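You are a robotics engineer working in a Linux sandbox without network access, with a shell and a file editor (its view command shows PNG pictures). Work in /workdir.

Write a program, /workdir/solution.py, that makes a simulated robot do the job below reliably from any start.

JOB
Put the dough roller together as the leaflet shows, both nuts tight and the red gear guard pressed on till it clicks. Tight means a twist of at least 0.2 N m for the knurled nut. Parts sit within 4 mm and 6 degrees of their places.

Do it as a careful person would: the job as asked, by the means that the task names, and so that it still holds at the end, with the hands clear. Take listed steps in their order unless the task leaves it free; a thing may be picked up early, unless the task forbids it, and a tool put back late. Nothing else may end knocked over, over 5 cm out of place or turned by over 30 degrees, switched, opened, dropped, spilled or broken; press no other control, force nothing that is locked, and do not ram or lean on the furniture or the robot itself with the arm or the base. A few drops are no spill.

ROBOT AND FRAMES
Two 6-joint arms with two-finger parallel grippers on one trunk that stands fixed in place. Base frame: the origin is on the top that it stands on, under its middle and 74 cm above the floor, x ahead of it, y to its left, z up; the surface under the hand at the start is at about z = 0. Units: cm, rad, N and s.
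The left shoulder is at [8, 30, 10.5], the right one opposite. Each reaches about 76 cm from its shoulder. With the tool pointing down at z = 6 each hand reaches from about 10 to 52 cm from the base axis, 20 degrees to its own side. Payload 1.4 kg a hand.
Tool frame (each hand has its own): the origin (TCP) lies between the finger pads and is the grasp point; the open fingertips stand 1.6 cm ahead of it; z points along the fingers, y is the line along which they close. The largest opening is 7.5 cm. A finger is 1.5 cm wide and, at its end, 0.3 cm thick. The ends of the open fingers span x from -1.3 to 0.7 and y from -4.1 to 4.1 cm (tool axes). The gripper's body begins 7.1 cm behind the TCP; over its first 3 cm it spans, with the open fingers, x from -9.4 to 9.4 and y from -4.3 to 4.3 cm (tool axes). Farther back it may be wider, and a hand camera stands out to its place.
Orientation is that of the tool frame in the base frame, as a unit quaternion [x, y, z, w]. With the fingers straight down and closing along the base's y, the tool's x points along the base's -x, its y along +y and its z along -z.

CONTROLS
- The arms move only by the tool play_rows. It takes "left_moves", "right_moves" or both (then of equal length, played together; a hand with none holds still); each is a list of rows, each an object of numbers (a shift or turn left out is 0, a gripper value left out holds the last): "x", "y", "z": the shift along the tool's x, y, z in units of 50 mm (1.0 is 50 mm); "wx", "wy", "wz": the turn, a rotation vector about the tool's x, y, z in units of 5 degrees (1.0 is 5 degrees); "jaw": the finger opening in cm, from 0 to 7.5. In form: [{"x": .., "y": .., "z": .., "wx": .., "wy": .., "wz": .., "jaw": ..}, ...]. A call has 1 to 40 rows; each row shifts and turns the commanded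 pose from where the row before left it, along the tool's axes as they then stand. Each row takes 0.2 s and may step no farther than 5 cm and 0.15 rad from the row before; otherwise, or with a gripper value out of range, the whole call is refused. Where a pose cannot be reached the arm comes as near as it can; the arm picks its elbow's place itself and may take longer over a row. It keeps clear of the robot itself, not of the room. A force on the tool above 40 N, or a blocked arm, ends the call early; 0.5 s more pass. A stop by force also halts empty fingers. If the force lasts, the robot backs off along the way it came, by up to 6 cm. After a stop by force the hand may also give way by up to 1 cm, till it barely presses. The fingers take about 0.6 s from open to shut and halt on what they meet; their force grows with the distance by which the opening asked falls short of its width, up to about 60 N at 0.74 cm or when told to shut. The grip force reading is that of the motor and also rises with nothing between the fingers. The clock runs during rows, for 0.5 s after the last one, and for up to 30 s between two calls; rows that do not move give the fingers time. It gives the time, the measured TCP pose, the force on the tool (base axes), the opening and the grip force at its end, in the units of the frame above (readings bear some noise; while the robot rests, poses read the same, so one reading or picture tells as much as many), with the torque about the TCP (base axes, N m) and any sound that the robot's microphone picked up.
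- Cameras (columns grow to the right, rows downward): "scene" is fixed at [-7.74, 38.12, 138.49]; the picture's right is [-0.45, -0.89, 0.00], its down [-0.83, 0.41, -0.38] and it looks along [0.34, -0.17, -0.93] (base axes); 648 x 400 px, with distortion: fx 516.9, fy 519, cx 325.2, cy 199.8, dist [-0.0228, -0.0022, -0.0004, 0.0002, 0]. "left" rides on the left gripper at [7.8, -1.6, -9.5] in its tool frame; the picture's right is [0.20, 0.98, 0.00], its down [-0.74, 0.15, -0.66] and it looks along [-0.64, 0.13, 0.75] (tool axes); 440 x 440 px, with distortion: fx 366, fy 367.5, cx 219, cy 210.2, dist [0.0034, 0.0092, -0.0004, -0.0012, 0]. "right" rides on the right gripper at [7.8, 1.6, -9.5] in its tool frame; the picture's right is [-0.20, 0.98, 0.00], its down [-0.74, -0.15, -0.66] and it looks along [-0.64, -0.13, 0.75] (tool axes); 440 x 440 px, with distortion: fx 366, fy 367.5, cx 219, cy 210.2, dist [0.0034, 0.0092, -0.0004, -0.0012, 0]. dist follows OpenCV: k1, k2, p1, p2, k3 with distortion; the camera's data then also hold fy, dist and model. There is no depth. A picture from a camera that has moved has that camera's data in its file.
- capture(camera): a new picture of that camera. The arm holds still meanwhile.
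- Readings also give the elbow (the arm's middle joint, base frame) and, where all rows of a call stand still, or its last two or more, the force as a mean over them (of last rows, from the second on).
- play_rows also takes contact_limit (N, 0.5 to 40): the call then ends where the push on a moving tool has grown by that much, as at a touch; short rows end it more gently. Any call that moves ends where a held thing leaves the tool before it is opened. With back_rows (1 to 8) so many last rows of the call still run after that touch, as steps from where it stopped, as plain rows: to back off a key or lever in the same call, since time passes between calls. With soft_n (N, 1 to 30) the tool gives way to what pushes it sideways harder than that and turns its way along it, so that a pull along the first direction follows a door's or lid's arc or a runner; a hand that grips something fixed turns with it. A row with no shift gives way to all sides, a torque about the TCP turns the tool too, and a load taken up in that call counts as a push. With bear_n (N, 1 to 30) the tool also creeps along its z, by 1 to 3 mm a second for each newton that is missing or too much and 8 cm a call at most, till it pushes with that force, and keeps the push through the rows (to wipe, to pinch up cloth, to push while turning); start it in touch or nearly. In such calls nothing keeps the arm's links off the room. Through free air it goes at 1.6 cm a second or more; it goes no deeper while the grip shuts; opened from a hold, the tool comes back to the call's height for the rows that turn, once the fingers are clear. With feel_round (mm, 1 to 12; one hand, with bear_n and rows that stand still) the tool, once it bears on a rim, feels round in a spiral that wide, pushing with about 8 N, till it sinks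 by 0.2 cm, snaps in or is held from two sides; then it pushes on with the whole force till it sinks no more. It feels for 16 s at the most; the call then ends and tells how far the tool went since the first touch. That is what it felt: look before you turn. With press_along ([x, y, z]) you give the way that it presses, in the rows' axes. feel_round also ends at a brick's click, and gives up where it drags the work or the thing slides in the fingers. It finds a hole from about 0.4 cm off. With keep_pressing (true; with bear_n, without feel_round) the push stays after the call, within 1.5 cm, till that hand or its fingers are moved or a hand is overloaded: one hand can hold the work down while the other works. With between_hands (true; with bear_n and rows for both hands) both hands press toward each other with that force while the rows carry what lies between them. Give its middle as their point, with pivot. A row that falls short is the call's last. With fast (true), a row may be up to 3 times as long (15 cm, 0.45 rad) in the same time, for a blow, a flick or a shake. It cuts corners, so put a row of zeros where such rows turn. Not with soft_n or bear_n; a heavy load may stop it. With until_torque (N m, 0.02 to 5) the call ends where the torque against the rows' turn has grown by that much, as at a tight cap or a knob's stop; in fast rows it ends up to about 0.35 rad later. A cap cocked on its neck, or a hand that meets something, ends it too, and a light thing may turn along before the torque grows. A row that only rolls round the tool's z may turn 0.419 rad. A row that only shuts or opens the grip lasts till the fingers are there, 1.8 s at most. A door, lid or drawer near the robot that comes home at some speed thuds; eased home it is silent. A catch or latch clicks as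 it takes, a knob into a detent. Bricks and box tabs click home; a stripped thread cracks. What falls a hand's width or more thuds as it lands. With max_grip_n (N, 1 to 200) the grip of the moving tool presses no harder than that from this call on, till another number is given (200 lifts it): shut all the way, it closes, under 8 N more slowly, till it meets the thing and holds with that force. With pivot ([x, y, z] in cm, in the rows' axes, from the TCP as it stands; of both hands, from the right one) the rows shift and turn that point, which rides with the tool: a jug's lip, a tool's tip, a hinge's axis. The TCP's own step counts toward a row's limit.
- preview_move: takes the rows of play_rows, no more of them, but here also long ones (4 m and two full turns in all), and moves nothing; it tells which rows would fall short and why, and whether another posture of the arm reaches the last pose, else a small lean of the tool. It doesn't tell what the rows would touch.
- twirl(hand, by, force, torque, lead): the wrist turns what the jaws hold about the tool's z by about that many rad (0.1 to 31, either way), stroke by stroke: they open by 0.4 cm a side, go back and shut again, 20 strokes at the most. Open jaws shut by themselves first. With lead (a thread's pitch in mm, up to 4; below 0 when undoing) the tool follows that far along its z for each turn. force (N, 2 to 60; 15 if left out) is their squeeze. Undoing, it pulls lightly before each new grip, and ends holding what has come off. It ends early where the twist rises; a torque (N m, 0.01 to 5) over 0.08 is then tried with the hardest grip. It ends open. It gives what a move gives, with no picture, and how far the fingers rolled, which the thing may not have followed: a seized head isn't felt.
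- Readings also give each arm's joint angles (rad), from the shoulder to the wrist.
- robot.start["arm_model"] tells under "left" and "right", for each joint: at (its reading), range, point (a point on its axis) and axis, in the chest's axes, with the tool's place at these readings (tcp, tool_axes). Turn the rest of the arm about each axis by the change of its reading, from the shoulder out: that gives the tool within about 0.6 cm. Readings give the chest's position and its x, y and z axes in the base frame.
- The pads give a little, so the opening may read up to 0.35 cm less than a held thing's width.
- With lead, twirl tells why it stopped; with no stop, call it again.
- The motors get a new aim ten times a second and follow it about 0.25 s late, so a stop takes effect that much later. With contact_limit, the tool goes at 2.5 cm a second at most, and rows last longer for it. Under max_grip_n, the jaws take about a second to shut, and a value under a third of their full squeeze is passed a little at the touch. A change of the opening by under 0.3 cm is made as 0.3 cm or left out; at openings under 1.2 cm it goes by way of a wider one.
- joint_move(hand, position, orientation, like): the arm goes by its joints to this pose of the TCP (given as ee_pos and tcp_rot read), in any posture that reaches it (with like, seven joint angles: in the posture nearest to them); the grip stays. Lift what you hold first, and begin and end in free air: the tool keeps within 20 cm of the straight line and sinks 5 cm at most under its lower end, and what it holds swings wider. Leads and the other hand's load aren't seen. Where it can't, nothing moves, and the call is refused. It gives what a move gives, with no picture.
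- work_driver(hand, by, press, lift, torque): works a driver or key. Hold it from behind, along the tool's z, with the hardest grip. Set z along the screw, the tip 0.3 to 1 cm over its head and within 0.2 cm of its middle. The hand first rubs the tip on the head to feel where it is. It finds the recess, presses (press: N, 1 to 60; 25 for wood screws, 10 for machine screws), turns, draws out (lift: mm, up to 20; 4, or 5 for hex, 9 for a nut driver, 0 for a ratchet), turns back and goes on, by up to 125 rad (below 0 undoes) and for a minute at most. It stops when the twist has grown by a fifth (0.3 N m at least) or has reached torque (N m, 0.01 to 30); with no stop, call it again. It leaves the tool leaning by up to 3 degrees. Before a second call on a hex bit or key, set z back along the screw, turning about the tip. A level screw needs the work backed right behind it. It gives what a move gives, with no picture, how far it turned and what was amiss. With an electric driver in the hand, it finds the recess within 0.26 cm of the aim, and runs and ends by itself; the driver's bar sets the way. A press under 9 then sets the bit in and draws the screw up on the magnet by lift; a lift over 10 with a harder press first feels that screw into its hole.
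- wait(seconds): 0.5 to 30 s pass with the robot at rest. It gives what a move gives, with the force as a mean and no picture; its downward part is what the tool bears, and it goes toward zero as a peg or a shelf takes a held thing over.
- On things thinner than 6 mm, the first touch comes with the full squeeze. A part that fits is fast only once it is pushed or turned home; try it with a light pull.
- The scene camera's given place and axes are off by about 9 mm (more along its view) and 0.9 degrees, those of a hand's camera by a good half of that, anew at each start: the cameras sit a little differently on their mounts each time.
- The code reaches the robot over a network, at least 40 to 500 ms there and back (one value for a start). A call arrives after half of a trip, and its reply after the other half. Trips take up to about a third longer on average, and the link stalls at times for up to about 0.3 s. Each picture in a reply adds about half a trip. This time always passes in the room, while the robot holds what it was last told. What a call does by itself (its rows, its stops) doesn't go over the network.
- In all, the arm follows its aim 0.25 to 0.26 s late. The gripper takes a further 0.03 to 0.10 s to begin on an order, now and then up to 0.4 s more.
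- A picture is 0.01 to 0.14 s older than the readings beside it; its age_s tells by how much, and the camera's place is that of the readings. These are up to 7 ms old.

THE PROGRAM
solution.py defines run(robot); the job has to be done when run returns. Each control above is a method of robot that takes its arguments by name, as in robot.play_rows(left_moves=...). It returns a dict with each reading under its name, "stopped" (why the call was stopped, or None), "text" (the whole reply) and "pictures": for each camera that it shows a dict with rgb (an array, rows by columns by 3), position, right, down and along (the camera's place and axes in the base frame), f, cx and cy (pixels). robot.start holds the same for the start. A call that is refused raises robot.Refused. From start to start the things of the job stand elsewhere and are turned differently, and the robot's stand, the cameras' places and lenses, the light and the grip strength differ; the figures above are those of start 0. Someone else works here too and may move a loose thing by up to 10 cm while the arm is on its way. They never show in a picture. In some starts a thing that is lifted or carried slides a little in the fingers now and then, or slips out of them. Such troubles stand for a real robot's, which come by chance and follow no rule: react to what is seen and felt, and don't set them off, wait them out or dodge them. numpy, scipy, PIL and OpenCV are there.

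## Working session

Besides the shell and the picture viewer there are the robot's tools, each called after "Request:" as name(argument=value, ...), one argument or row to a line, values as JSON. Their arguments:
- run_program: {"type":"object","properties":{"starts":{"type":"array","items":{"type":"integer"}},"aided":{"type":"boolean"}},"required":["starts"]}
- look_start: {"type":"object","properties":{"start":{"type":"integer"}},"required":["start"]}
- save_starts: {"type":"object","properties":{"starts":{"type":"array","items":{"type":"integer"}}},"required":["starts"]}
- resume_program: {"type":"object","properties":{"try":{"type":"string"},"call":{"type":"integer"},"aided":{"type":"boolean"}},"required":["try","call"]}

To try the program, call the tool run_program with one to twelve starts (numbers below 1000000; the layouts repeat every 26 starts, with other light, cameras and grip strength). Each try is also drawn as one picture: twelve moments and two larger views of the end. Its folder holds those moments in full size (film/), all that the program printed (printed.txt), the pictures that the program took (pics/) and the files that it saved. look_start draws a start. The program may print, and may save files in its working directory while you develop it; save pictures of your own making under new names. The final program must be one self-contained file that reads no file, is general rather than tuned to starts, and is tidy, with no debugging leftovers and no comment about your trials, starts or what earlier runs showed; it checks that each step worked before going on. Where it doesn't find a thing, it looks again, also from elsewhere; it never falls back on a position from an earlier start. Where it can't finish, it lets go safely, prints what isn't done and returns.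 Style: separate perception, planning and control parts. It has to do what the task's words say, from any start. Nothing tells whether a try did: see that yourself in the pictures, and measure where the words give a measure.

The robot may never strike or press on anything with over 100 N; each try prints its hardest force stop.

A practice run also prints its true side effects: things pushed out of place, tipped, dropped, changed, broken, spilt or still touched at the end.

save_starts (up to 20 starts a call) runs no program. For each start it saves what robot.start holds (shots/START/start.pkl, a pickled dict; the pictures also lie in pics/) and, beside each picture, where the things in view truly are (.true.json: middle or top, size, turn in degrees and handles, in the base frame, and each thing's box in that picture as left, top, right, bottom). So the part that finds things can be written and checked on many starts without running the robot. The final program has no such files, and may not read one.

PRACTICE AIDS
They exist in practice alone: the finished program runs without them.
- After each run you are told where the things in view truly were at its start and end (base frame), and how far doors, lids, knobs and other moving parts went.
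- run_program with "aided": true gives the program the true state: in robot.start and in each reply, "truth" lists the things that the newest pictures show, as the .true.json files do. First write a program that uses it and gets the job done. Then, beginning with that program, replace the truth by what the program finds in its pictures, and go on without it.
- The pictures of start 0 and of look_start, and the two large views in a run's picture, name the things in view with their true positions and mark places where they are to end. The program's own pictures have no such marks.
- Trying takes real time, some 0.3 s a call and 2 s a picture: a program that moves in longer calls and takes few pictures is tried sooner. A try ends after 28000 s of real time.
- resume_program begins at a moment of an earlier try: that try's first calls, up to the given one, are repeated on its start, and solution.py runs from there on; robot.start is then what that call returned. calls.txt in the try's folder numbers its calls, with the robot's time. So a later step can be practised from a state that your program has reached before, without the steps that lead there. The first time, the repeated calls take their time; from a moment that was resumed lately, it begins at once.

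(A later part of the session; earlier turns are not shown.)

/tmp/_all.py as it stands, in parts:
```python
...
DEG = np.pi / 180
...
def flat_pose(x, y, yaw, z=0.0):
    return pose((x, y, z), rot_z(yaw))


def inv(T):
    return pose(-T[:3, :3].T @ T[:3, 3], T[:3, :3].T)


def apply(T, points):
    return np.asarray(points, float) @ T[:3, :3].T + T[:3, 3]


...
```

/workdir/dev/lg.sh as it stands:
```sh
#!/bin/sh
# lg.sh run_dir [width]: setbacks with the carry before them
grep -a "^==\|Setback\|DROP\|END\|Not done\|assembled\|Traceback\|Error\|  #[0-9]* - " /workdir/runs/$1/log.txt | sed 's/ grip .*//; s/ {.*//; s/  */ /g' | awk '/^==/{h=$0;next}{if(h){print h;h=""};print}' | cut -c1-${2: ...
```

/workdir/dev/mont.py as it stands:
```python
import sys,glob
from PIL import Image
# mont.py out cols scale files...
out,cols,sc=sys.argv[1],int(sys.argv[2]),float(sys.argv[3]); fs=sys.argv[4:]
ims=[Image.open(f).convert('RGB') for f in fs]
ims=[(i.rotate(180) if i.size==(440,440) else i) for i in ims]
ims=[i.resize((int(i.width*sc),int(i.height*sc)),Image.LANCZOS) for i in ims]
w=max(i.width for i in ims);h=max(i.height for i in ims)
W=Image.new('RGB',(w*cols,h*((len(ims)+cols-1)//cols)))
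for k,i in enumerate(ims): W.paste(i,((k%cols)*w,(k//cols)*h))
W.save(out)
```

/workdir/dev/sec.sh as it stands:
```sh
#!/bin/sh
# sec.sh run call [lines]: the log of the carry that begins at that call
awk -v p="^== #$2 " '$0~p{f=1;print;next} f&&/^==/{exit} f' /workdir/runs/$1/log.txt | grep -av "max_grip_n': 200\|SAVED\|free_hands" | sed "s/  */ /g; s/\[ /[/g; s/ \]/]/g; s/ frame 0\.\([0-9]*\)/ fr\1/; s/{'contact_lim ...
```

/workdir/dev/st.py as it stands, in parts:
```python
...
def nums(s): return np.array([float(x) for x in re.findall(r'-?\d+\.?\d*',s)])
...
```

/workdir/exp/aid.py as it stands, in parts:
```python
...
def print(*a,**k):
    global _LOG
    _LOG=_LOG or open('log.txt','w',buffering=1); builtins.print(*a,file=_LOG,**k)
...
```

```bash
cd /workdir; cp -r src old/src_036; for s in 109 73 79 61 102 101 69 86 55; do echo "--- $s"; dev/lg.sh 036_start$s 120; cat runs/036_start$s/printed.txt | tail -3; done
```

```text
--- 109
 #16 - short bearing [29. 6.3 -0. -5. 0. ]
Setback: the short bearing is not where it was
== #21 t60 carry short bearing left cost 5.3 final from [ 36. 21. -0. -113.1 0.4] to [ 56.7 22.7 4.5 -88.5 0. ]
Setback: the short bearing does not go in
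== #92 t224 carry short bearing left cost 5.3 final from [24.4 -3. 0.1 22.5 1.8] to [56.7 22.7 4.5 91.7 0. ]
Setback: the short bearing does not go in
== #333 t736 carry tall bearing left cost 9.4 final from [53. -1.9 -0.1 4.6 0.6] to [57.1 8.6 6.9 91.8 0. ]
Setback: the tall bearing does not sit well between the fingers
== #487 t1038 carry nut left cost 7.0 final from [ 24.3 16.8 0. -165. 0.5] to [ 59.2 22.9 12.4 171.8 0. ]
 #495 DROP nut [ 34.6 10.4 12.8 -169.6 6.3] in frame [-4.6 22.4 12.8 98.6 6.3]
Setback: the nut slipped out of the fingers
 #498 - nut [ 34.6 10.4 0.1 -169.6 6.3]
== #881 t1801 carry guard left cost 15.8 final from [ 26.7 42.2 0.2 -179.6 0.4] to [56.6 25.8 1.4 91.6 0. ]
Setback: the guard does not go in
== #998 t2030 carry guard left cost 17.6 final from [41.2 24.5 0.1 57. 0.1] to [56.7 25.8 1.4 91.6 0. ]
 #1004 DROP guard [41. 24.9 2.9 57.7 0.4] in frame [ 9.7 15.7 2.9 -33.9 0.4]
Setback: the guard slipped out of the fingers
 #1007 - guard [41. 24.9 0. 57.7 0.4]
== #1009 t2057 carry guard left cost 17.6 final from [39. 25.9 0.1 58.7 0.1] to [56.7 25.8 1.4 91.6 0. ]
Setback: the guard does not sit well between the fingers
 #1017 DROP guard [38.8 26.3 2.9 59. 0.1] in frame [ 11.2 17.8 2.9 -32.6 0.1]
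Setback: the guard slipped out of the fingers
== #1065 t2190 carry guard left cost 19.2 stop from [ 27.8 21.9 1.3 -175.6 90.1] to [38. 24. 0. 42.2 0. ]
 #1080 - guard [38.2 24.6 0.3 43.4 2. ]
== #1226 t2559 carry plate left cost 19.0 final from [ 37.7 3.5 0.1 -141.5 0.3] to [ 63.4 15.9 7.6 -88.2 0. ]
The dough roller is assembled.
END calls 1254 pics 413 t 2623.8 cpu 469
--- 73
== #67 t188 carry short bearing left cost 3.0 final from [ 18.4 -8.1 0.3 -140.9 1.8] to [ 34.7 2. 4.5 -32.5 0. ]
 #75 DROP short bearing [ 39.7 -4.6 25.9 -47.9 37.5] in frame [ 14.9 -2.9 25.9 -15.4 37.5]
Setback: the short bearing slipped out of the fingers
 #78 - short bearing [ 39.7 -4.6 0.9 -47.9 37.5]
== #84 t231 carry short bearing left cost 5.5 final from [ 41.4 -11.7 -0. -24. 0.7] to [ 34.7 2. 4.5 -32.4 0. ]
 #93 DROP short bearing [ 42.2 -3.1 13. -37.9 13.7] in frame [16.2 -0.2 13. -5.5 13.7]
Setback: the short bearing slipped out of the fingers
 #96 - short bearing [ 42.2 -3.1 0.3 -37.9 13.7]
== #206 t554 carry tall bearing right cost 8.3 stop from [ 14.5 -35.6 0. -173.7 0.6] to [ 16. -8. -0. -80.1 0. ]
Setback: the fingers do not get round the tall bearing
== #224 t604 carry tall bearing right cost 8.9 stop from [ 14.5 -35.6 0. 6.1 0.9] to [ 24. -26. -0. 70.1 0. ]
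Setback: the fingers do not get round the tall bearing
== #310 t834 carry cap left cost 3.5 final from [ 23.7 -16.3 0.1 -174.6 1.1] to [ 22.7 9.6 11.2 147.6 0. ]
 #338 - cap [ 17.2 4.3 -0. 165. 0. ]
Setback: the cap is not where it was
== #631 t1701 carry guard left cost 4.3 final from [34.8 48.3 -0.1 33.3 1. ] to [ 37.3 0.3 1.4 -32.4 0. ]
Setback: the guard does not click
== #753 t1947 carry plate right cost 4.3 final from [ 53. -29.3 0.4 -66. 4.3] to [ 32.5 11.4 7.6 -32.5 0. ]
The dough roller is assembled.
END calls 781 pics 258 t 2013.9 cpu 313
--- 79
== #491 t1215 carry plate left cost 10.9 final from [ 62.7 4. 1.5 177.3 8.6] to [ 32.7 30.5 7.6 -147.2 0. ]
The dough roller is assembled.
END calls 512 pics 166 t 1263.1 cpu 226
--- 61
== #35 t91 carry short bearing right cost 8.5 stop from [ 10.8 -43.5 -0.1 -65.4 0.2] to [ 18. -44. -0. -67.9 0. ]
Setback: the short bearing is not where the hand expects it
== #549 t1223 carry plate right cost 3.1 final from [ 54.6 -29.7 0.1 -1.1 0.9] to [ 16.4 -20.6 7.6 -84.8 0. ]
The dough roller is assembled.
END calls 569 pics 184 t 1272.7 cpu 198
--- 102
== #214 t485 carry cap left cost 2.8 final from [ 10.6 -11.6 0.3 97.3 0.5] to [ 26.1 10.7 11.2 -121.9 0. ]
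 #223 DROP cap [ 10.7 -13.6 15. 84.2 15.9] in frame [-21.7 0.2 15. 26.1 15.9]
Setback: the cap slipped out of the fingers
 #226 - cap [ 10.7 -13.6 0.4 84.2 15.9]
== #573 t1418 carry plate left cost 4.3 final from [54.7 4.8 0. 2.8 0.7] to [28. 1.3 7.6 58. 0. ]
The dough roller is assembled.
END calls 593 pics 200 t 1455.4 cpu 199
--- 101
== #14 t39 carry short bearing right cost 4.2 final from [ 37.7 -31.6 -0. -54.2 0.1] to [ 54.7 -27.3 4.5 -79. 0. ]
Setback: the short bearing does not go in
== #706 t1479 carry plate right cost 8.0 final from [ 30. -19.8 0.2 -179.6 0.2] to [ 59.9 -19.3 7.6 100.5 0. ]
The dough roller is assembled.
END calls 728 pics 236 t 1529.8 cpu 206
--- 69
== #524 t1157 carry plate left cost 3.4 final from [ 50.5 26. 0.2 112.3 0.2] to [ 26.3 34.7 7.6 -92.4 0. ]
The dough roller is assembled.
END calls 547 pics 181 t 1207.3 cpu 178
--- 86
== #551 t1308 carry plate left cost 4.0 final from [ 53.6 5.8 -0. -73.3 0.3] to [ 19. -1.8 7.6 -175.5 0. ]
The dough roller is assembled.
END calls 572 pics 197 t 1349.6 cpu 188
--- 55
== #47 t120 carry short bearing left cost 11.3 stop from [ 11.5 21.7 -0. -155.5 0.1] to [ 24. 20. -0. 133.1 0. ]
Setback: the fingers do not get round the short bearing
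== #58 t160 carry short bearing left cost 11.4 stop from [11.6 21.8 -0.2 24.3 0.7] to [ 18. 14. -0. 160. 0.]
Setback: the fingers do not get round the short bearing
== #69 t201 carry short bearing left cost 12.7 stop from [11.5 21.7 -0.1 24.7 0.1] to [ 24. 22. -0. -17.8 0. ]
Setback: the fingers do not get round the short bearing
== #80 t243 carry short bearing left cost 12.8 stop from [ 11.5 21.7 -0.1 -155.3 0.1] to [ 20. 18. -0. 130.1 0. ]
Setback: the fingers do not get round the short bearing
== #566 t1327 carry plate left cost 7.6 final from [ 50. 9. 1.4 -149.1 12.3] to [ 22.9 39. 7.6 -89.4 0. ]
The dough roller is assembled.
END calls 586 pics 190 t 1378.2 cpu 231
```

```bash
cd /workdir && dev/sec.sh 036_start109 21 60 | cut -c1-110; dev/sec.sh 036_start101 14 45 | cut -c1-110
```

```text
== #21 t60 carry short bearing left cost 5.3 final from [36. 21. -0. -113.1 0.4] to [56.7 22.7 4.5 -88.5 0.] g
 #23 thing short bearing True 0.67/437 [36.1 21. -0. -113.2 0.2]
 #27 felt miss [-0.39 0.03 -0.69] [1. 0.2 -2.6]
 #28 held True 0.67/189 [0.45 -0.01 2.06 104.51 -105.17 -37.04]
 #30 held True 0.67/212 [0.49 -0. 2.37 102.99 -103.4 -38.93]
 off z11.6 [0.15 0.17 1.25] 2.0deg fr67/273 F [-0.2 -0.7 0.]
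 off z11.6 [0.05 -0.35 -0.55] 0.9deg fr66/323 F [5.4 -1.3 0.8]
 off z11.6 [-0.08 0.25 -0.11] 0.5deg fr68/314 F [-1.6 0.3 -2.3]
 #35 tap 
 off z4.5 [-0.18 -0.23 6.85] 0.7deg fr64/291 F [1.1 -0.1 -0.1]
 #37 tap 
 off z4.5 [0.01 0.28 6.85] 1.1deg fr68/312 F [1.4 -0.6 0.7]
 #39 tap 0.6
 off z4.5 [0.25 -0. 6.94] 1.6deg fr61/272 F [-2. 0.4 -1.1]
 #41 tap 
 off z4.5 [0.11 -0.21 6.96] 0.7deg fr70/276 F [0.5 -0.5 0.5]
 #43 tap 
 off z4.5 [-0. -0.12 6.7] 0.7deg fr66/305 F [-1.4 0.1 -0.8]
 #45 tap 0.6
 off z4.5 [0.32 -0.01 7.02] 1.1deg fr65/264 F [-1.1 0.1 -1.3]
 #47 tap 
 off z4.5 [-0.17 -0.28 6.82] 0.8deg fr64/289 F [-0.4 -0.6 -1.4]
 #49 tap 
 #50 held True 0.75/213 [0.61 0.01 2.38 100.01 -100.3 -42.4]
 off z4.5 [0.25 0.26 6.89] 3.7deg fr65/290 F [0.5 -0.3 0.2]
 off z11.6 [0.44 0.12 0.14] 4.0deg fr74/267 F [-1.8 -0.1 -1.2]
 #54 held True 0.76/211 [0.6 0.01 2.39 99.95 -100.36 -42.32]
 off z11.6 [0.33 -0.06 0.13] 0.8deg fr67/204 F [3.8 -0.8 0.7]
 off z11.6 [0.03 0.02 0.06] 0.2deg fr65/212 F [2.3 0.1 0.]
 #57 tap 0.6
 off z4.5 [-0.1 -0.24 6.82] 2.2deg fr66/208 F [-2. 0.2 -2.4]
 #59 tap 
 off z4.5 [-0.36 -0.07 6.89] 1.6deg fr66/215 F [-0.4 0.5 0.3]
 #61 tap 
 off z4.5 [-0.2 -0.02 6.89] 1.0deg fr68/224 F [4. -1. 0.7]
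 #63 tap 0.6
 off z4.5 [0.06 -0.16 6.48] 0.8deg fr62/243 F [-1. 1.2 -0.7]
 #65 l lim8 r7 touch [55.54, 22.85, 11.18] F [1.4, -1.3, 1.3] M [0.0, 0.13, 0.03] o 2.35 
 #66 l lim8 r3 touch [55.51, 22.71, 11.16] F [-1.5, -0.1, -0.4] M [0.0, 0.03, -0.02] o 2.35 
 off z4.5 [-0.05 -0.28 5.36] 2.1deg fr62/319 F [-1.5 -0.1 -0.4]
 #68 tap 
 off z4.5 [-0.03 -0.23 5.37] 1.1deg fr61/335 F [-0.7 -0.5 2.5]
 #70 tap 
 off z4.5 [-0.06 -0.27 5.41] 2.1deg fr61/314 F [0.2 0. 5.5]
 #72 tap 0.6
 off z4.5 [-0.05 -0.31 5.41] 2.5deg fr62/302 F [-1.8 0.3 0.1]
 #74 tap 
 off z4.5 [-0.06 -0.19 5.65] 2.6deg fr61/297 F [1.5 -0.6 0.9]
 #76 felt miss [-0.07 -0.03 -0.56] [-2.9 1.2 -2.4]
Setback: the short bearing does not go in
 #81 l lim6 r9 touch [43.37, 14.07, 1.58] F [-1.0, 0.0, -0.6] M [0.03, 0.01, 0.01] o 2.35 
 #82 l lim6 r6 touch [43.45, 14.08, 1.58] F [-0.3, -0.3, -0.5] M [-0.01, -0.05, 0.01] o 2.35 
 #88 frame l 0.65/1100 [57. 15.7 -0.1 91.7 0.1]
 #90 frame l 0.64/987 [57. 15.6 0. 91.6 0.2]
 #92 recognise short bearing True 0.64/469 [24.4 -3. 0.1 22.5 1.8] 
== #14 t39 carry short bearing right cost 4.2 final from [37.7 -31.6 -0. -54.2 0.1] to [54.7 -27.3 4.5 -79. 0.
 #16 thing short bearing True 0.71/355 [37.7 -31.4 -0.1 -54.6 1.]
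 #20 felt miss [-0.36 -0.01 -0.72] [-0.2 -0.4 -1.9]
 #21 held True 0.65/223 [0.32 -0.02 2.09 115.73 -115.61 -21.73]
 off z11.6 [0.09 -0.03 1.53] 0.5deg fr70/343 F [7.4 0.1 2.3]
 off z11.6 [0.06 0.1 -0.49] 1.2deg fr72/362 F [3.5 0.2 1.8]
 #26 tap 
 off z4.5 [0.1 0.01 6.68] 0.3deg fr72/355 F [-2.5 -0.5 -0.3]
 #28 tap 
 off z4.5 [-0.12 -0.03 6.69] 0.5deg fr71/347 F [6.1 0.6 3.9]
 #30 tap 0.6
 off z4.5 [-0.02 -0.08 6.74] 1.3deg fr71/345 F [-2. -0.1 -1.3]
 #32 tap 
 off z4.5 [-0.23 0.05 6.69] 0.7deg fr72/343 F [3.5 -0.4 0.5]
 #34 tap 
 off z4.5 [0.08 -0.17 6.68] 0.8deg fr71/349 F [2.8 -0.1 1.8]
 #36 tap 0.6
 off z4.5 [0.03 0.04 6.8] 1.4deg fr72/351 F [-1.8 -0.3 -1.7]
 #38 tap 
 off z4.5 [-0.3 0.06 6.7] 0.7deg fr70/341 F [3.3 -0.7 3.2]
 #40 tap 
 off z4.5 [0.24 -0.09 6.67] 0.6deg fr73/353 F [2.3 0.7 2.2]
 #42 tap 0.6
 off z4.5 [-0.11 -0.08 6.87] 1.3deg fr70/338 F [-1.1 -0.1 -1.8]
 #44 tap 
 off z4.5 [-0.15 0.2 6.69] 0.7deg fr71/346 F [1.9 -0.2 3.9]
 #46 tap 
 off z4.5 [-0.21 -0.06 6.7] 0.8deg fr70/342 F [6.8 -0.5 3.9]
 #48 tap 0.6
 off z4.5 [0.32 -0.33 6.77] 1.2deg fr70/346 F [-1.6 -0.9 -2.]
 #50 tap 
 off z4.5 [0.16 0.2 6.69] 0.6deg fr72/353 F [5.3 0.9 3.6]
 #52 tap 
 off z4.5 [-0.17 0.19 6.71] 0.8deg fr72/348 F [1.4 -0.5 1.8]
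 #54 tap 0.6
 off z4.5 [-0.01 -0.31 6.84] 1.2deg fr71/339 F [-3.3 -0.9 -2.1]
 #56 tap 
 off z4.5 [0.28 -0.11 6.68] 0.7deg fr72/353 F [2.2 0.1 1.5]
 #58 felt miss [-0.16 -0.19 0.57] [-4. 0. -3.8]
Setback: the short bearing does not go in
 #63 r lim6 r7 touch [39.91, -29.5, 1.93] F [0.0, -0.4, -0.1] M [0.0, 0.02, 0.02] o 2.34 
 #64 r lim6 r3 touch [39.88, -29.52, 1.93] F [0.2, -0.1, 0.4] M [-0.01, 0.01, -0.02] o 2.34 
 #70 frame r 0.63/1154 [53.4 -20.4 -0. 100.9 0.1]
 #72 frame r 0.61/1159 [53.4 -20.3 0. 101. 0.1]
 #74 recognise short bearing True 0.62/420 [40. -29.9 0. 66.3 1.6] 
```

```bash
cd /workdir && dev/sec.sh 036_start101 74 22 | cut -c1-160; grep -a "^== #14 " runs/036_start101/log.txt; python - <<'E'
import cv2,numpy as np
ims=[]
for n in (27,29,45,51):
    a=cv2.imread(f'runs/036_start101/ov/{n}.jpg'); ims.append(cv2.resize(a[130:530,230:630],None,fx=1.7,fy=1.7,interpolation=cv2.INTER_CUBIC))
cv2.imwrite('/tmp/m.png',np.vstack([np.hstack(ims[:2]),np.hstack(ims[2:])]))
E
```

```text
== #74 t197 carry short bearing right cost 4.2 final from [40. -29.9 0. 66.3 1.6] to [54.7 -27.3 4.5 101. 0.] grip [0. 0.4 2. 116.4 116.4 -20.5] 2.4
 #76 thing short bearing True 0.68/442 [40. -30. -0. 65.9 1.]
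 #80 felt miss [-0.48 -0.02 -0.68] [-0.6 -0.2 -2.8]
 #81 held True 0.69/225 [0.52 -0.02 1.91 -115.57 -115.44 21.84]
 #83 r {'seconds': 1.2} [54.89, -27.27, 15.35] F [-0.2, -0.1, -0.5] M [-0.01, 0.0, -0.03] o 2.34 
 off z11.6 [-0.23 -0.27 1.8] 0.6deg fr68/349 F [-0.2 -0.1 -0.5]
 off z11.6 [0.04 0.08 -0.51] 1.0deg fr71/355 F [5.8 -0.2 3.1]
 off z11.6 [0.09 -0.04 -0.1] 0.3deg fr71/343 F [-7.1 -0.8 -4.5]
 #89 tap 
 off z4.5 [0.21 0.14 6.71] 0.8deg fr73/352 F [2.3 -0.2 2.6]
 #91 tap 
 off z4.5 [-0.07 -0.11 6.11] 0.3deg fr71/348 F [2.5 0.1 0.]
 #93 r lim8 r2 touch [54.73, -27.24, 12.02] F [-1.0, 0.5, -1.2] M [0.0, 0.01, 0.0] o 2.34 
 #94 r lim8 r2 touch [54.76, -27.19, 11.34] F [-0.3, -1.5, -2.4] M [-0.02, -0.02, 0.0] o 2.34 
 #95 r lim8 r2 touch [54.76, -27.28, 10.87] F [3.8, 0.1, 0.1] M [-0.03, 0.08, -0.02] o 2.34 
 #96 r lim8 r3 touch [54.78, -27.21, 10.21] F [-0.8, 1.0, -1.4] M [-0.01, -0.05, -0.03] o 2.34 
 #97 r lim8 r2 touch [54.76, -27.17, 9.93] F [-0.9, -0.3, -0.2] M [0.03, -0.06, 0.01] o 2.34 
 #98 held True 0.63/105 [0.68 -0.03 1.76 -114.99 -115.86 22.62]
 off z4.5 [-0.08 0.04 3.55] 0.6deg fr69/383 F [-0.9 -0.3 -0.2]
 #99 tap 0.6
 #100 held True 0.56/90 [0.9 -0.04 1.53 -115.63 -115.09 23.72]
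 off z4.5 [-0.01 0.35 3.07] 0.7deg fr71/380 F [-2. 0. -1.2]
== #14 t39 carry short bearing right cost 4.2 final from [ 37.7 -31.6  -0.  -54.2   0.1] to [ 54.7 -27.3   4.5 -79.    0. ] grip [   0.    -0.4    2.  -116.4  116.4   20.5] 2.4
```

View /tmp/m.png

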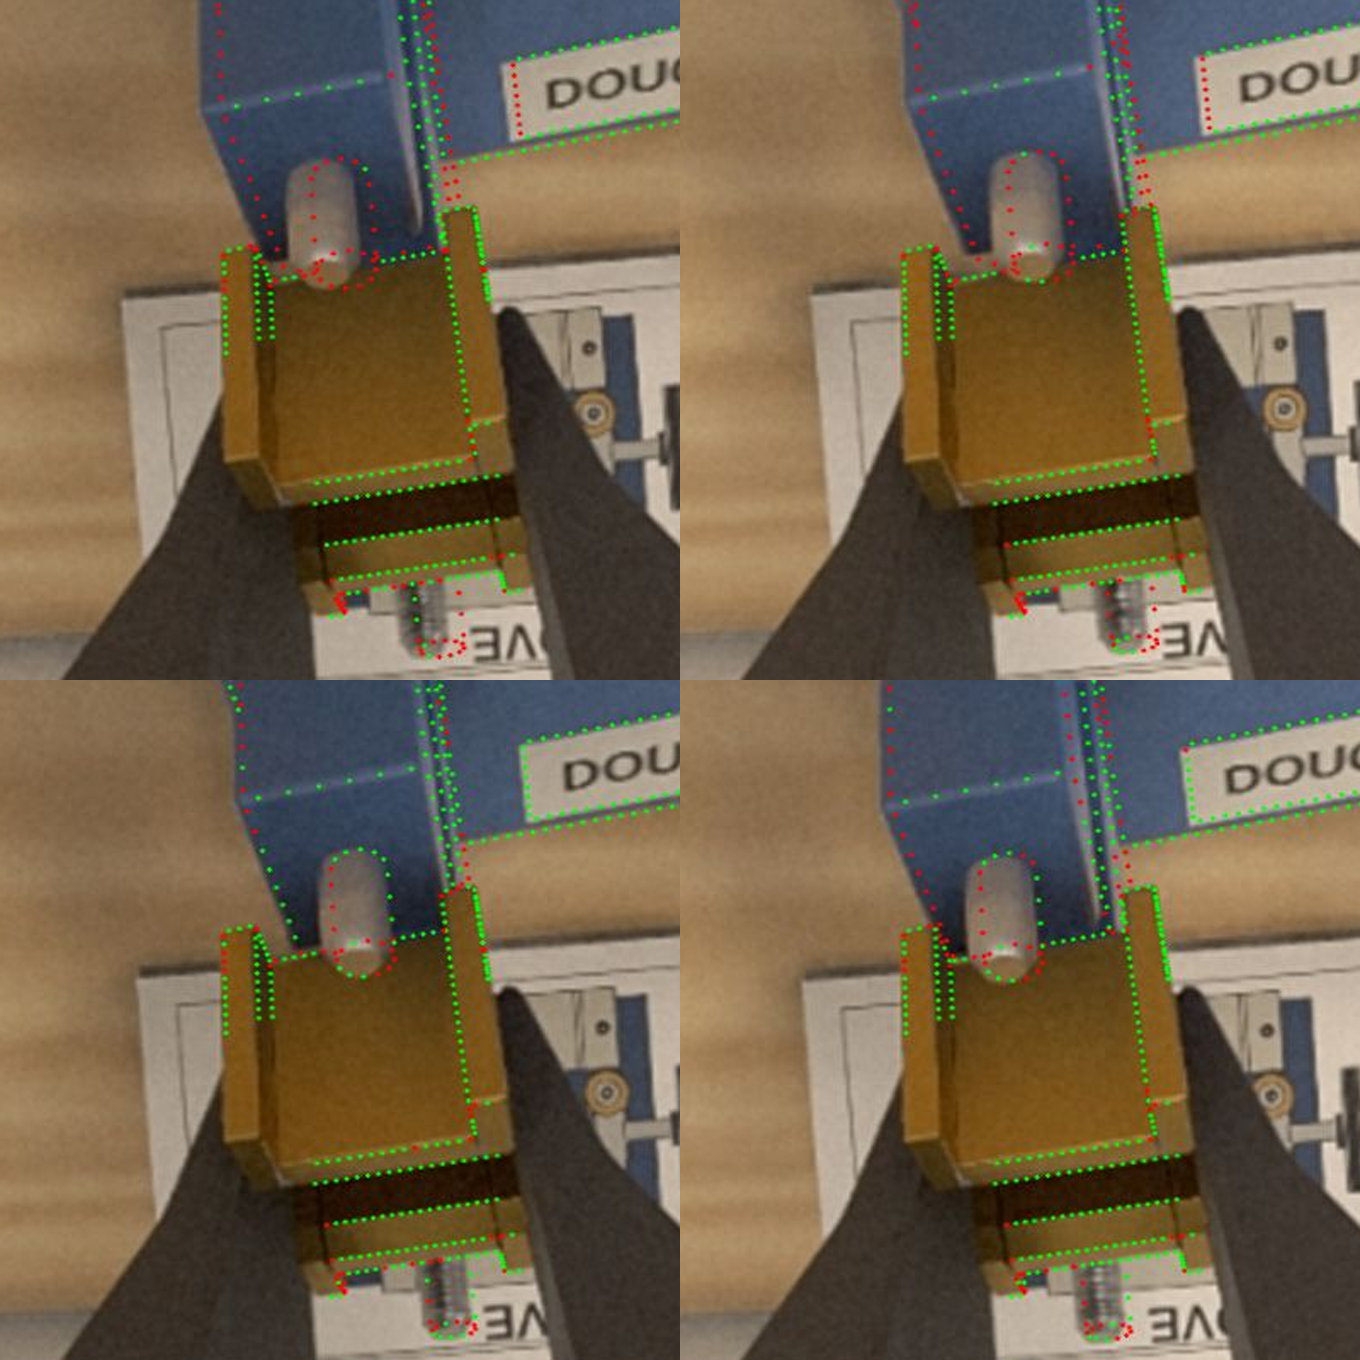

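```bash
cd /workdir/dev && cat > _t.py <<'E'
from st import *
n=0
for d in sorted(glob.glob('/workdir/runs/0[23][0-9]_*/log.txt')):
    L=open(d,errors='ignore').read().split('\n'); run=d.split('/')[-2]; frame=None
    for i,l in enumerate(L):
        if l.startswith('== ') and 'carry' in l: head=l; hi=i
        if ' frame ' in l and '[' in l and 'off' not in l and 'DROP' not in l and l.startswith('  #'):
            v=nums(l[l.index('['):]); frame=flat_pose(v[0],v[1],v[3]*DEG)
        if ' DROP ' in l:
            name=l.split('DROP ')[1].split(' [')[0]; src=nums(head[head.index(' from '):])[:2]; dst=nums(head[head.index(' to '):])[:2]; at=nums(l[l.index('['):])[:3]
            nxt=next((m for m in L[i:] if 'recognise '+name+' True' in m and not any(np.linalg.norm(nums(m[m.index('['):])[:2]-nums(o[o.index('['):])[:2])<1.5 for o in L[:hi] if ' + '+name in o and np.linalg.norm(nums(o[o.index('['):])[:2]-src)>2)),None)
            v=nums(nxt[nxt.index('['):]) if nxt else np.zeros(5)
            print(run,name[:9],'final' if 'final' in head else 'stop','calls',int(l.split()[0][1:])-int(head.split()[1][1:]),'way %.0f'%np.linalg.norm(dst-src),'seen at %.0f z%.0f'%(np.linalg.norm(at[:2]-src),at[2]),'landed %.0f'%np.linalg.norm(v[:2]-src),'in frame',apply(inv(frame),v[:3]).round(0),'tilt',v[4])
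E
python _t.py; ls -d ../runs/0[23][0-9]_*/log.txt | wc -l
```

```text
026_start9 nut final calls 9 way 14 seen at 9 z17 landed 12 in frame [17.  4.  1.] tilt 109.8
026_start9 nut final calls 8 way 14 seen at 11 z18 landed 28 in frame [18. 25.  0.] tilt 0.0
027_start1 guard final calls 7 way 12 seen at 1 z3 landed 1 in frame [23.  2.  0.] tilt 1.3
032_start29 plate final calls 8 way 16 seen at 0 z2 landed 0 in frame [11. 19.  0.] tilt 0.3
032_start32 cap final calls 10 way 19 seen at 5 z8 landed 3 in frame [  1. -16.   0.] tilt 0.4
032_start41 cap final calls 9 way 27 seen at 4 z7 landed 2 in frame [ 15. -15.   0.] tilt 1.1
035_start51 cap final calls 8 way 27 seen at 0 z2 landed 0 in frame [-19.   5.   0.] tilt 0.3
035_start52 nut final calls 8 way 22 seen at 0 z2 landed 1 in frame [ -9. -17.   0.] tilt 1.0
035_start75 handwheel final calls 10 way 37 seen at 9 z18 landed 3 in frame [33. -5.  5.] tilt 0.8
036_start102 cap final calls 9 way 27 seen at 2 z15 landed 12 in frame [-17. -11.   0.] tilt 0.2
036_start109 nut final calls 8 way 35 seen at 12 z13 landed 8 in frame [-3. 27.  1.] tilt 43.4
036_start109 guard final calls 6 way 16 seen at 0 z3 landed 3 in frame [11. 18.  0.] tilt 0.1
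036_start109 guard final calls 8 way 18 seen at 0 z3 landed 7 in frame [ 7. 24.  2.] tilt 90.4
036_start73 short bea final calls 8 way 19 seen at 22 z26 landed 23 in frame [20. -8.  0.] tilt 0.7
036_start73 short bea final calls 9 way 15 seen at 9 z13 landed 9 in frame [21.  1.  1.] tilt 89.7
59
```

```bash
cd /workdir && dev/sec.sh 036_start109 881 75 | cut -c1-120 | awk 'NR<26||NR>62'; dev/sec.sh 036_start109 998 12 | cut -c1-160; dev/sec.sh 036_start109 1009 12 | cut -c1-160; grep -a "carry guard" runs/036_start109/log.txt
```

```text
== #881 t1801 carry guard left cost 15.8 final from [26.7 42.2 0.2 -179.6 0.4] to [56.6 25.8 1.4 91.6 0.] grip [0. 2.6 1
 #883 thing guard True 0.82/529 [26.6 43.9 -0.4 -179.6 1.9]
 #885 thing guard True 0.82/492 [26.6 43.9 -0.3 -178.9 3.]
 #891 held True 0.83/397 [4.11 0.08 11.91 -109.58 -110.27 31.09]
 #893 held True 0.75/229 [4.43 0.15 11.59 -110.6 -108.52 32.19]
 off z3.7 [0.31 0.64 1.28] 2.2deg fr58/53 F [-0.9 -0.4 -0.3]
 off z3.7 [-0.17 -0.07 -0.35] 0.3deg fr52/65 F [6.1 -0.9 2.3]
 #896 tap 
 off z3.7 [1.38 0.06 0.31] 1.1deg fr62/48 F [-0.1 1.5 -0.5]
 #898 tap 
 off z3.7 [1.4 0.05 0.11] 1.2deg fr58/48 F [-6.4 1.2 -3.9]
 #900 tap 0.6
 off z3.7 [1. -0.48 -0.48] 1.0deg fr62/46 F [2.4 0.7 -1.2]
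 off z3.7 [0.1 -0.45 -0.12] 0.8deg fr70/40 F [5.3 0.9 -1.]
 off z3.7 [0.1 -0.46 -0.13] 0.8deg fr72/41 F [5.3 0.9 -1.]
 off z3.7 [-0.17 -0.41 0.18] 0.6deg fr81/21 F [0.7 -0.1 -0.8]
 off z3.7 [-0.12 -0.39 0.22] 0.8deg fr78/25 F [3.8 -0.3 0.4]
 off z3.7 [-0.03 -0.36 0.36] 0.9deg fr76/35 F [0.2 0. -2.4]
 #912 tap 
 off z2.0 [-0.02 -0.27 0.72] 0.6deg fr75/63 F [3. 0.7 0.5]
 #914 l lim8 r2 touch [54.23, 26.24, 14.38] F [-1.3, 0.9, -2.2] M [0.01, -0.05, 0.02] o 2.42 
 #915 l lim8 r3 touch [54.1, 26.16, 14.25] F [0.1, -0.3, -2.1] M [0.01, -0.06, 0.02] o 2.42 
 #916 felt miss [0.28 0.12 0.71] [-0.9 -0.2 1.8]
 off z2.0 [-0.03 -0.35 0.68] 0.3deg fr60/70 F [-0.9 -0.2 1.8]
 #918 tap 
 off z2.0 [-0.03 -0.43 0.64] 0.6deg fr56/76 F [1.6 0.4 4.3]
 #961 tap 
 off z2.0 [-0.02 -0.47 0.63] 1.4deg fr80/62 F [2.9 0.6 2.5]
 #963 tap 0.6
 #964 held True 0.75/232 [4.19 0.03 11.78 -111.63 -107.87 30.83]
 off z2.0 [-0.15 -0.74 0.61] 2.6deg fr79/58 F [-1.8 -0.1 -3.4]
 off z3.7 [-0.15 -0.69 -0.23] 1.9deg fr73/47 F [0. 0.5 -1.5]
 off z3.7 [-0.02 -0.56 0.35] 1.2deg fr72/53 F [6. -0.4 0.8]
 off z3.7 [-0.11 -0.44 0.28] 0.8deg fr85/29 F [6.6 -0.4 1.9]
 off z3.7 [-0.01 -0.51 0.34] 0.8deg fr75/48 F [1.1 -0.2 -1.6]
 #974 tap 
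 off z2.0 [0.17 -0.37 0.61] 0.9deg fr54/84 F [6.9 -0.7 2.7]
 #976 l lim8 r2 touch [54.3, 26.18, 14.44] F [-1.8, 0.8, -2.5] M [-0.02, -0.08, 0.02] o 2.42 
== #998 t2030 carry guard left cost 17.6 final from [41.2 24.5 0.1 57. 0.1] to [56.7 25.8 1.4 91.6 0.] grip [0. 2.6 12.6 110.4 110.4 -29.6] 2.5
 #1000 thing guard True 0.82/475 [40.9 24.9 0.3 57.6 0.4]
 #1004 l lim20 r6 the held thing left the tool [38.47, 26.27, 15.18] F [0.1, -0.5, 0.8] M [0.02, 0.0, 0.01] o 0.0 
 #1004 DROP guard [41. 24.9 2.9 57.7 0.4] in frame [9.7 15.7 2.9 -33.9 0.4]
Setback: the guard slipped out of the fingers
 #1007 - guard [41. 24.9 0. 57.7 0.4]
 #1007 + guard [38.6 25.9 -0. 61.9 0.]
 #1009 recognise guard True 0.71/647 [39. 25.9 0.1 58.7 0.1] 
== #1009 t2057 carry guard left cost 17.6 final from [39. 25.9 0.1 58.7 0.1] to [56.7 25.8 1.4 91.6 0.] grip [0. 2.6 12.6 110.4 110.4 -29.6] 2.5
 #1011 thing guard True 0.81/482 [38.8 26.1 0.2 59.2 0.1]
 #1016 held False 0.12/374 [4.14 0. 12.31 -110.11 -110.11 29.99]
Setback: the guard does not sit well between the fingers
 #1017 l lim20 r1 the held thing left the tool [36.23, 27.66, 15.05] F [-0.3, 0.0, -0.4] M [0.02, -0.01, 0.0] o 0.0 
 #1017 DROP guard [38.8 26.3 2.9 59. 0.1] in frame [11.2 17.8 2.9 -32.6 0.1]
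Setback: the guard slipped out of the fingers
 #1022 recognise guard True 0.77/612 [32.8 21.7 1.5 129.8 90.4] UNLIKE
 #1024 recognise guard True 0.82/431 [42.5 29. 1.5 -46.2 89.3] UNLIKE
 #1026 recognise guard True 0.82/524 [42.5 28.9 1.5 -52. 89.8] 
== #881 t1801 carry guard left cost 15.8 final from [  26.7   42.2    0.2 -179.6    0.4] to [56.6 25.8  1.4 91.6  0. ] grip [  0.    2.6  12.6 110.4 110.4 -29.6] 2.5
== #998 t2030 carry guard left cost 17.6 final from [41.2 24.5  0.1 57.   0.1] to [56.7 25.8  1.4 91.6  0. ] grip [  0.    2.6  12.6 110.4 110.4 -29.6] 2.5
== #1009 t2057 carry guard left cost 17.6 final from [39.  25.9  0.1 58.7  0.1] to [56.7 25.8  1.4 91.6  0. ] grip [  0.    2.6  12.6 110.4 110.4 -29.6] 2.5
== #1026 t2094 carry guard left cost 19.1 stop from [ 42.5  28.9   1.5 -52.   89.8] to [40.  26.   0.  92.4  0. ] grip [   0.9    0.     6.7   -0.  -135.    -0. ] 5.6
== #1047 t2141 carry guard left cost 22.8 stop from [ 39.9  25.4  11.9 -87.7 179.8] to [ 28.   22.    1.2 -81.2  90. ] grip [-0.5  0.   5.3  0.  45.   0. ] 5.6
== #1065 t2190 carry guard left cost 19.2 stop from [  27.8   21.9    1.3 -175.6   90.1] to [38.  24.   0.  42.2  0. ] grip [ -0.8   0.   10.3   0.  105.    0. ] 5.6
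== #1084 t2232 carry guard left cost 22.7 stop from [ 37.3  23.3   1.4 106.6  88.4] to [  38.    16.     1.2 -133.5   90. ] grip [-0.8  0.   1.8  0.  90.   0. ] 5.6
== #1102 t2270 carry guard left cost 19.1 stop from [  37.8   15.8    1.2 -170.3   89.7] to [40. 20.  0. 34.  0.] grip [ -0.7   0.    6.5   0.  120.    0. ] 5.6
== #1122 t2317 carry guard left cost 19.1 final from [40.3 20.3  0.1 33.5  0.2] to [56.7 25.8  1.4 91.6  0. ] grip [  0.    2.9  12.6 104.1 104.1 -37.9] 2.5
```

```bash
cd /workdir && dev/sec.sh 036_start73 631 75 | cut -c1-120 | head -50; grep -a "carry guard" runs/036_start73/log.txt; python dev/mont.py /tmp/m.png 3 0.5 runs/036_start109/ov/891.jpg runs/036_start109/ov/1016.jpg runs/036_start109/ov/919.jpg
```

```text
== #631 t1701 carry guard left cost 4.3 final from [34.8 48.3 -0.1 33.3 1.] to [37.3 0.3 1.4 -32.4 0.] grip [0.2 0. 12.2
 #633 thing guard True 0.84/373 [34.9 48.4 -0.1 33.6 1.3]
 #638 held True 0.85/377 [4.32 0.04 11.45 0.47 -159.57 0.24]
 #640 held True 0.79/343 [4.94 0.06 11.9 0.09 -157.99 0.5]
 off z3.7 [-0.32 0.55 0.71] 1.5deg fr00/0 F [0.9 -1.3 0.6]
 off z3.7 [-0.45 0.06 -0.72] 1.7deg fr00/0 F [2.7 -2.4 2.]
 off z3.7 [0.14 -0.07 0.27] 0.6deg fr00/0 F [3.4 -2.6 2.9]
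 #645 tap 
 off z3.7 [0.44 -0.15 -0.19] 0.2deg fr00/0 F [1.9 -1.8 0.6]
 off z3.7 [0.01 -0.22 -0.09] 0.2deg fr00/0 F [1.7 -1.8 0.5]
 off z3.7 [0.01 -0.22 -0.09] 0.2deg fr00/0 F [1.7 -1.8 0.5]
 #650 tap 
 off z2.0 [-0.01 -0.02 0.52] 0.3deg fr62/25 F [3.3 -5.3 2.8]
 off z2.0 [-0.08 0.08 0.03] 0.2deg fr66/30 F [1.6 -0.7 0.2]
 off z1.8 [0.27 0.08 0.28] 0.2deg fr64/30 F [1.6 -0.7 0.2]
 #655 tap 
 off z1.8 [0.12 0.1 0.06] 0.3deg fr66/35 F [0.4 -0.5 0.2]
 #666 press False [0.94 -0.74 -0.62] [-0.1 0.1 15.9]
 #667 tap 
 #668 held True 0.55/216 [6.6 0.14 10.47 -0.11 -148.22 1.]
 off z1.8 [0.18 -0.07 1.38] 5.9deg fr00/0 F [2. -2.2 0.7]
 #669 tap 
 #670 held True 0.75/180 [7.59 0.14 10.03 -0.16 -142.09 1.07]
 off z1.8 [-0.77 -0.14 1.28] 5.5deg fr00/0 F [4.6 -3.1 1.7]
Setback: the guard does not click
 #677 l lim6 r9 touch [39.93, 15.2, 13.1] F [-1.0, 0.2, -0.1] M [0.08, 0.01, 0.03] o 5.49 
 #678 l lim6 r4 touch [40.01, 15.39, 13.11] F [-0.9, 0.5, 0.2] M [0.02, 0.0, -0.02] o 5.49 
 #679 l lim6 r5 touch [39.97, 15.38, 13.1] F [-1.3, 0.6, -0.5] M [0.06, 0.0, 0.0] o 5.49 
 #685 frame l 0.63/467 [28.8 5.8 0.1 -32.6 0.3]
 #687 frame l 0.63/356 [28.9 5.8 0.1 -32.4 0.3]
 #689 recognise guard True 0.76/765 [40.1 16.3 -0.1 13.7 0.5] 
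== #631 t1701 carry guard left cost 4.3 final from [34.8 48.3 -0.1 33.3  1. ] to [ 37.3   0.3   1.4 -32.4   0. ] grip [  0.2   0.   12.2   0.  160.    0. ] 5.6
== #689 t1820 carry guard left cost 4.9 final from [40.1 16.3 -0.1 13.7  0.5] to [ 37.5   0.4   1.4 -32.5   0. ] grip [  0.3   0.   10.6   0.  160.    0. ] 5.6
```

View /tmp/m.png

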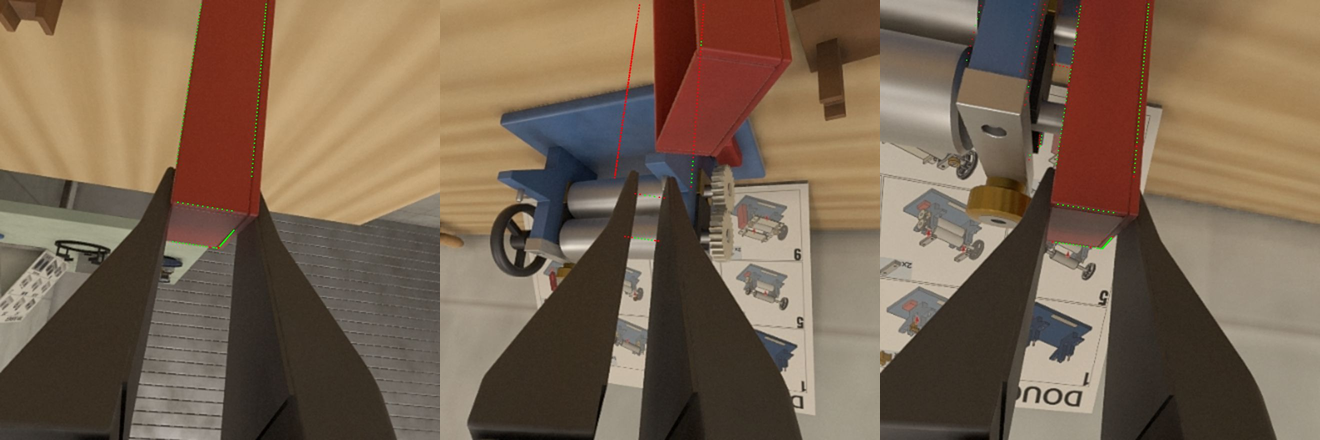

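```bash
cd /workdir; ls; cat mk.sh; wc -l src/*.py; diff -r src old/src_036 && echo same
```

```text
dev
exp
mk.sh
old
pics
resume.txt
runs
shots
solution.py
src
start0
#!/bin/sh
# mk.sh [final]: builds solution.py from src (with the dev spy unless "final")
cd /workdir
if [ "$1" = final ]; then cat src/*.py > solution.py; else cat src/*.py exp/aid.py > solution.py; fi
python -c "import solution" && wc -l solution.py
   246 src/a_geometry.py
   163 src/b_kinematics.py
   261 src/c_parts.py
   224 src/d_edges.py
   177 src/d_tints.py
    87 src/e_calibration.py
   109 src/f_world.py
   247 src/g_sight.py
   223 src/h_space.py
   264 src/i_grips.py
   205 src/j_arms.py
   166 src/k_scout.py
   219 src/l_handler.py
   135 src/m_job.py
  2726 total
same
```

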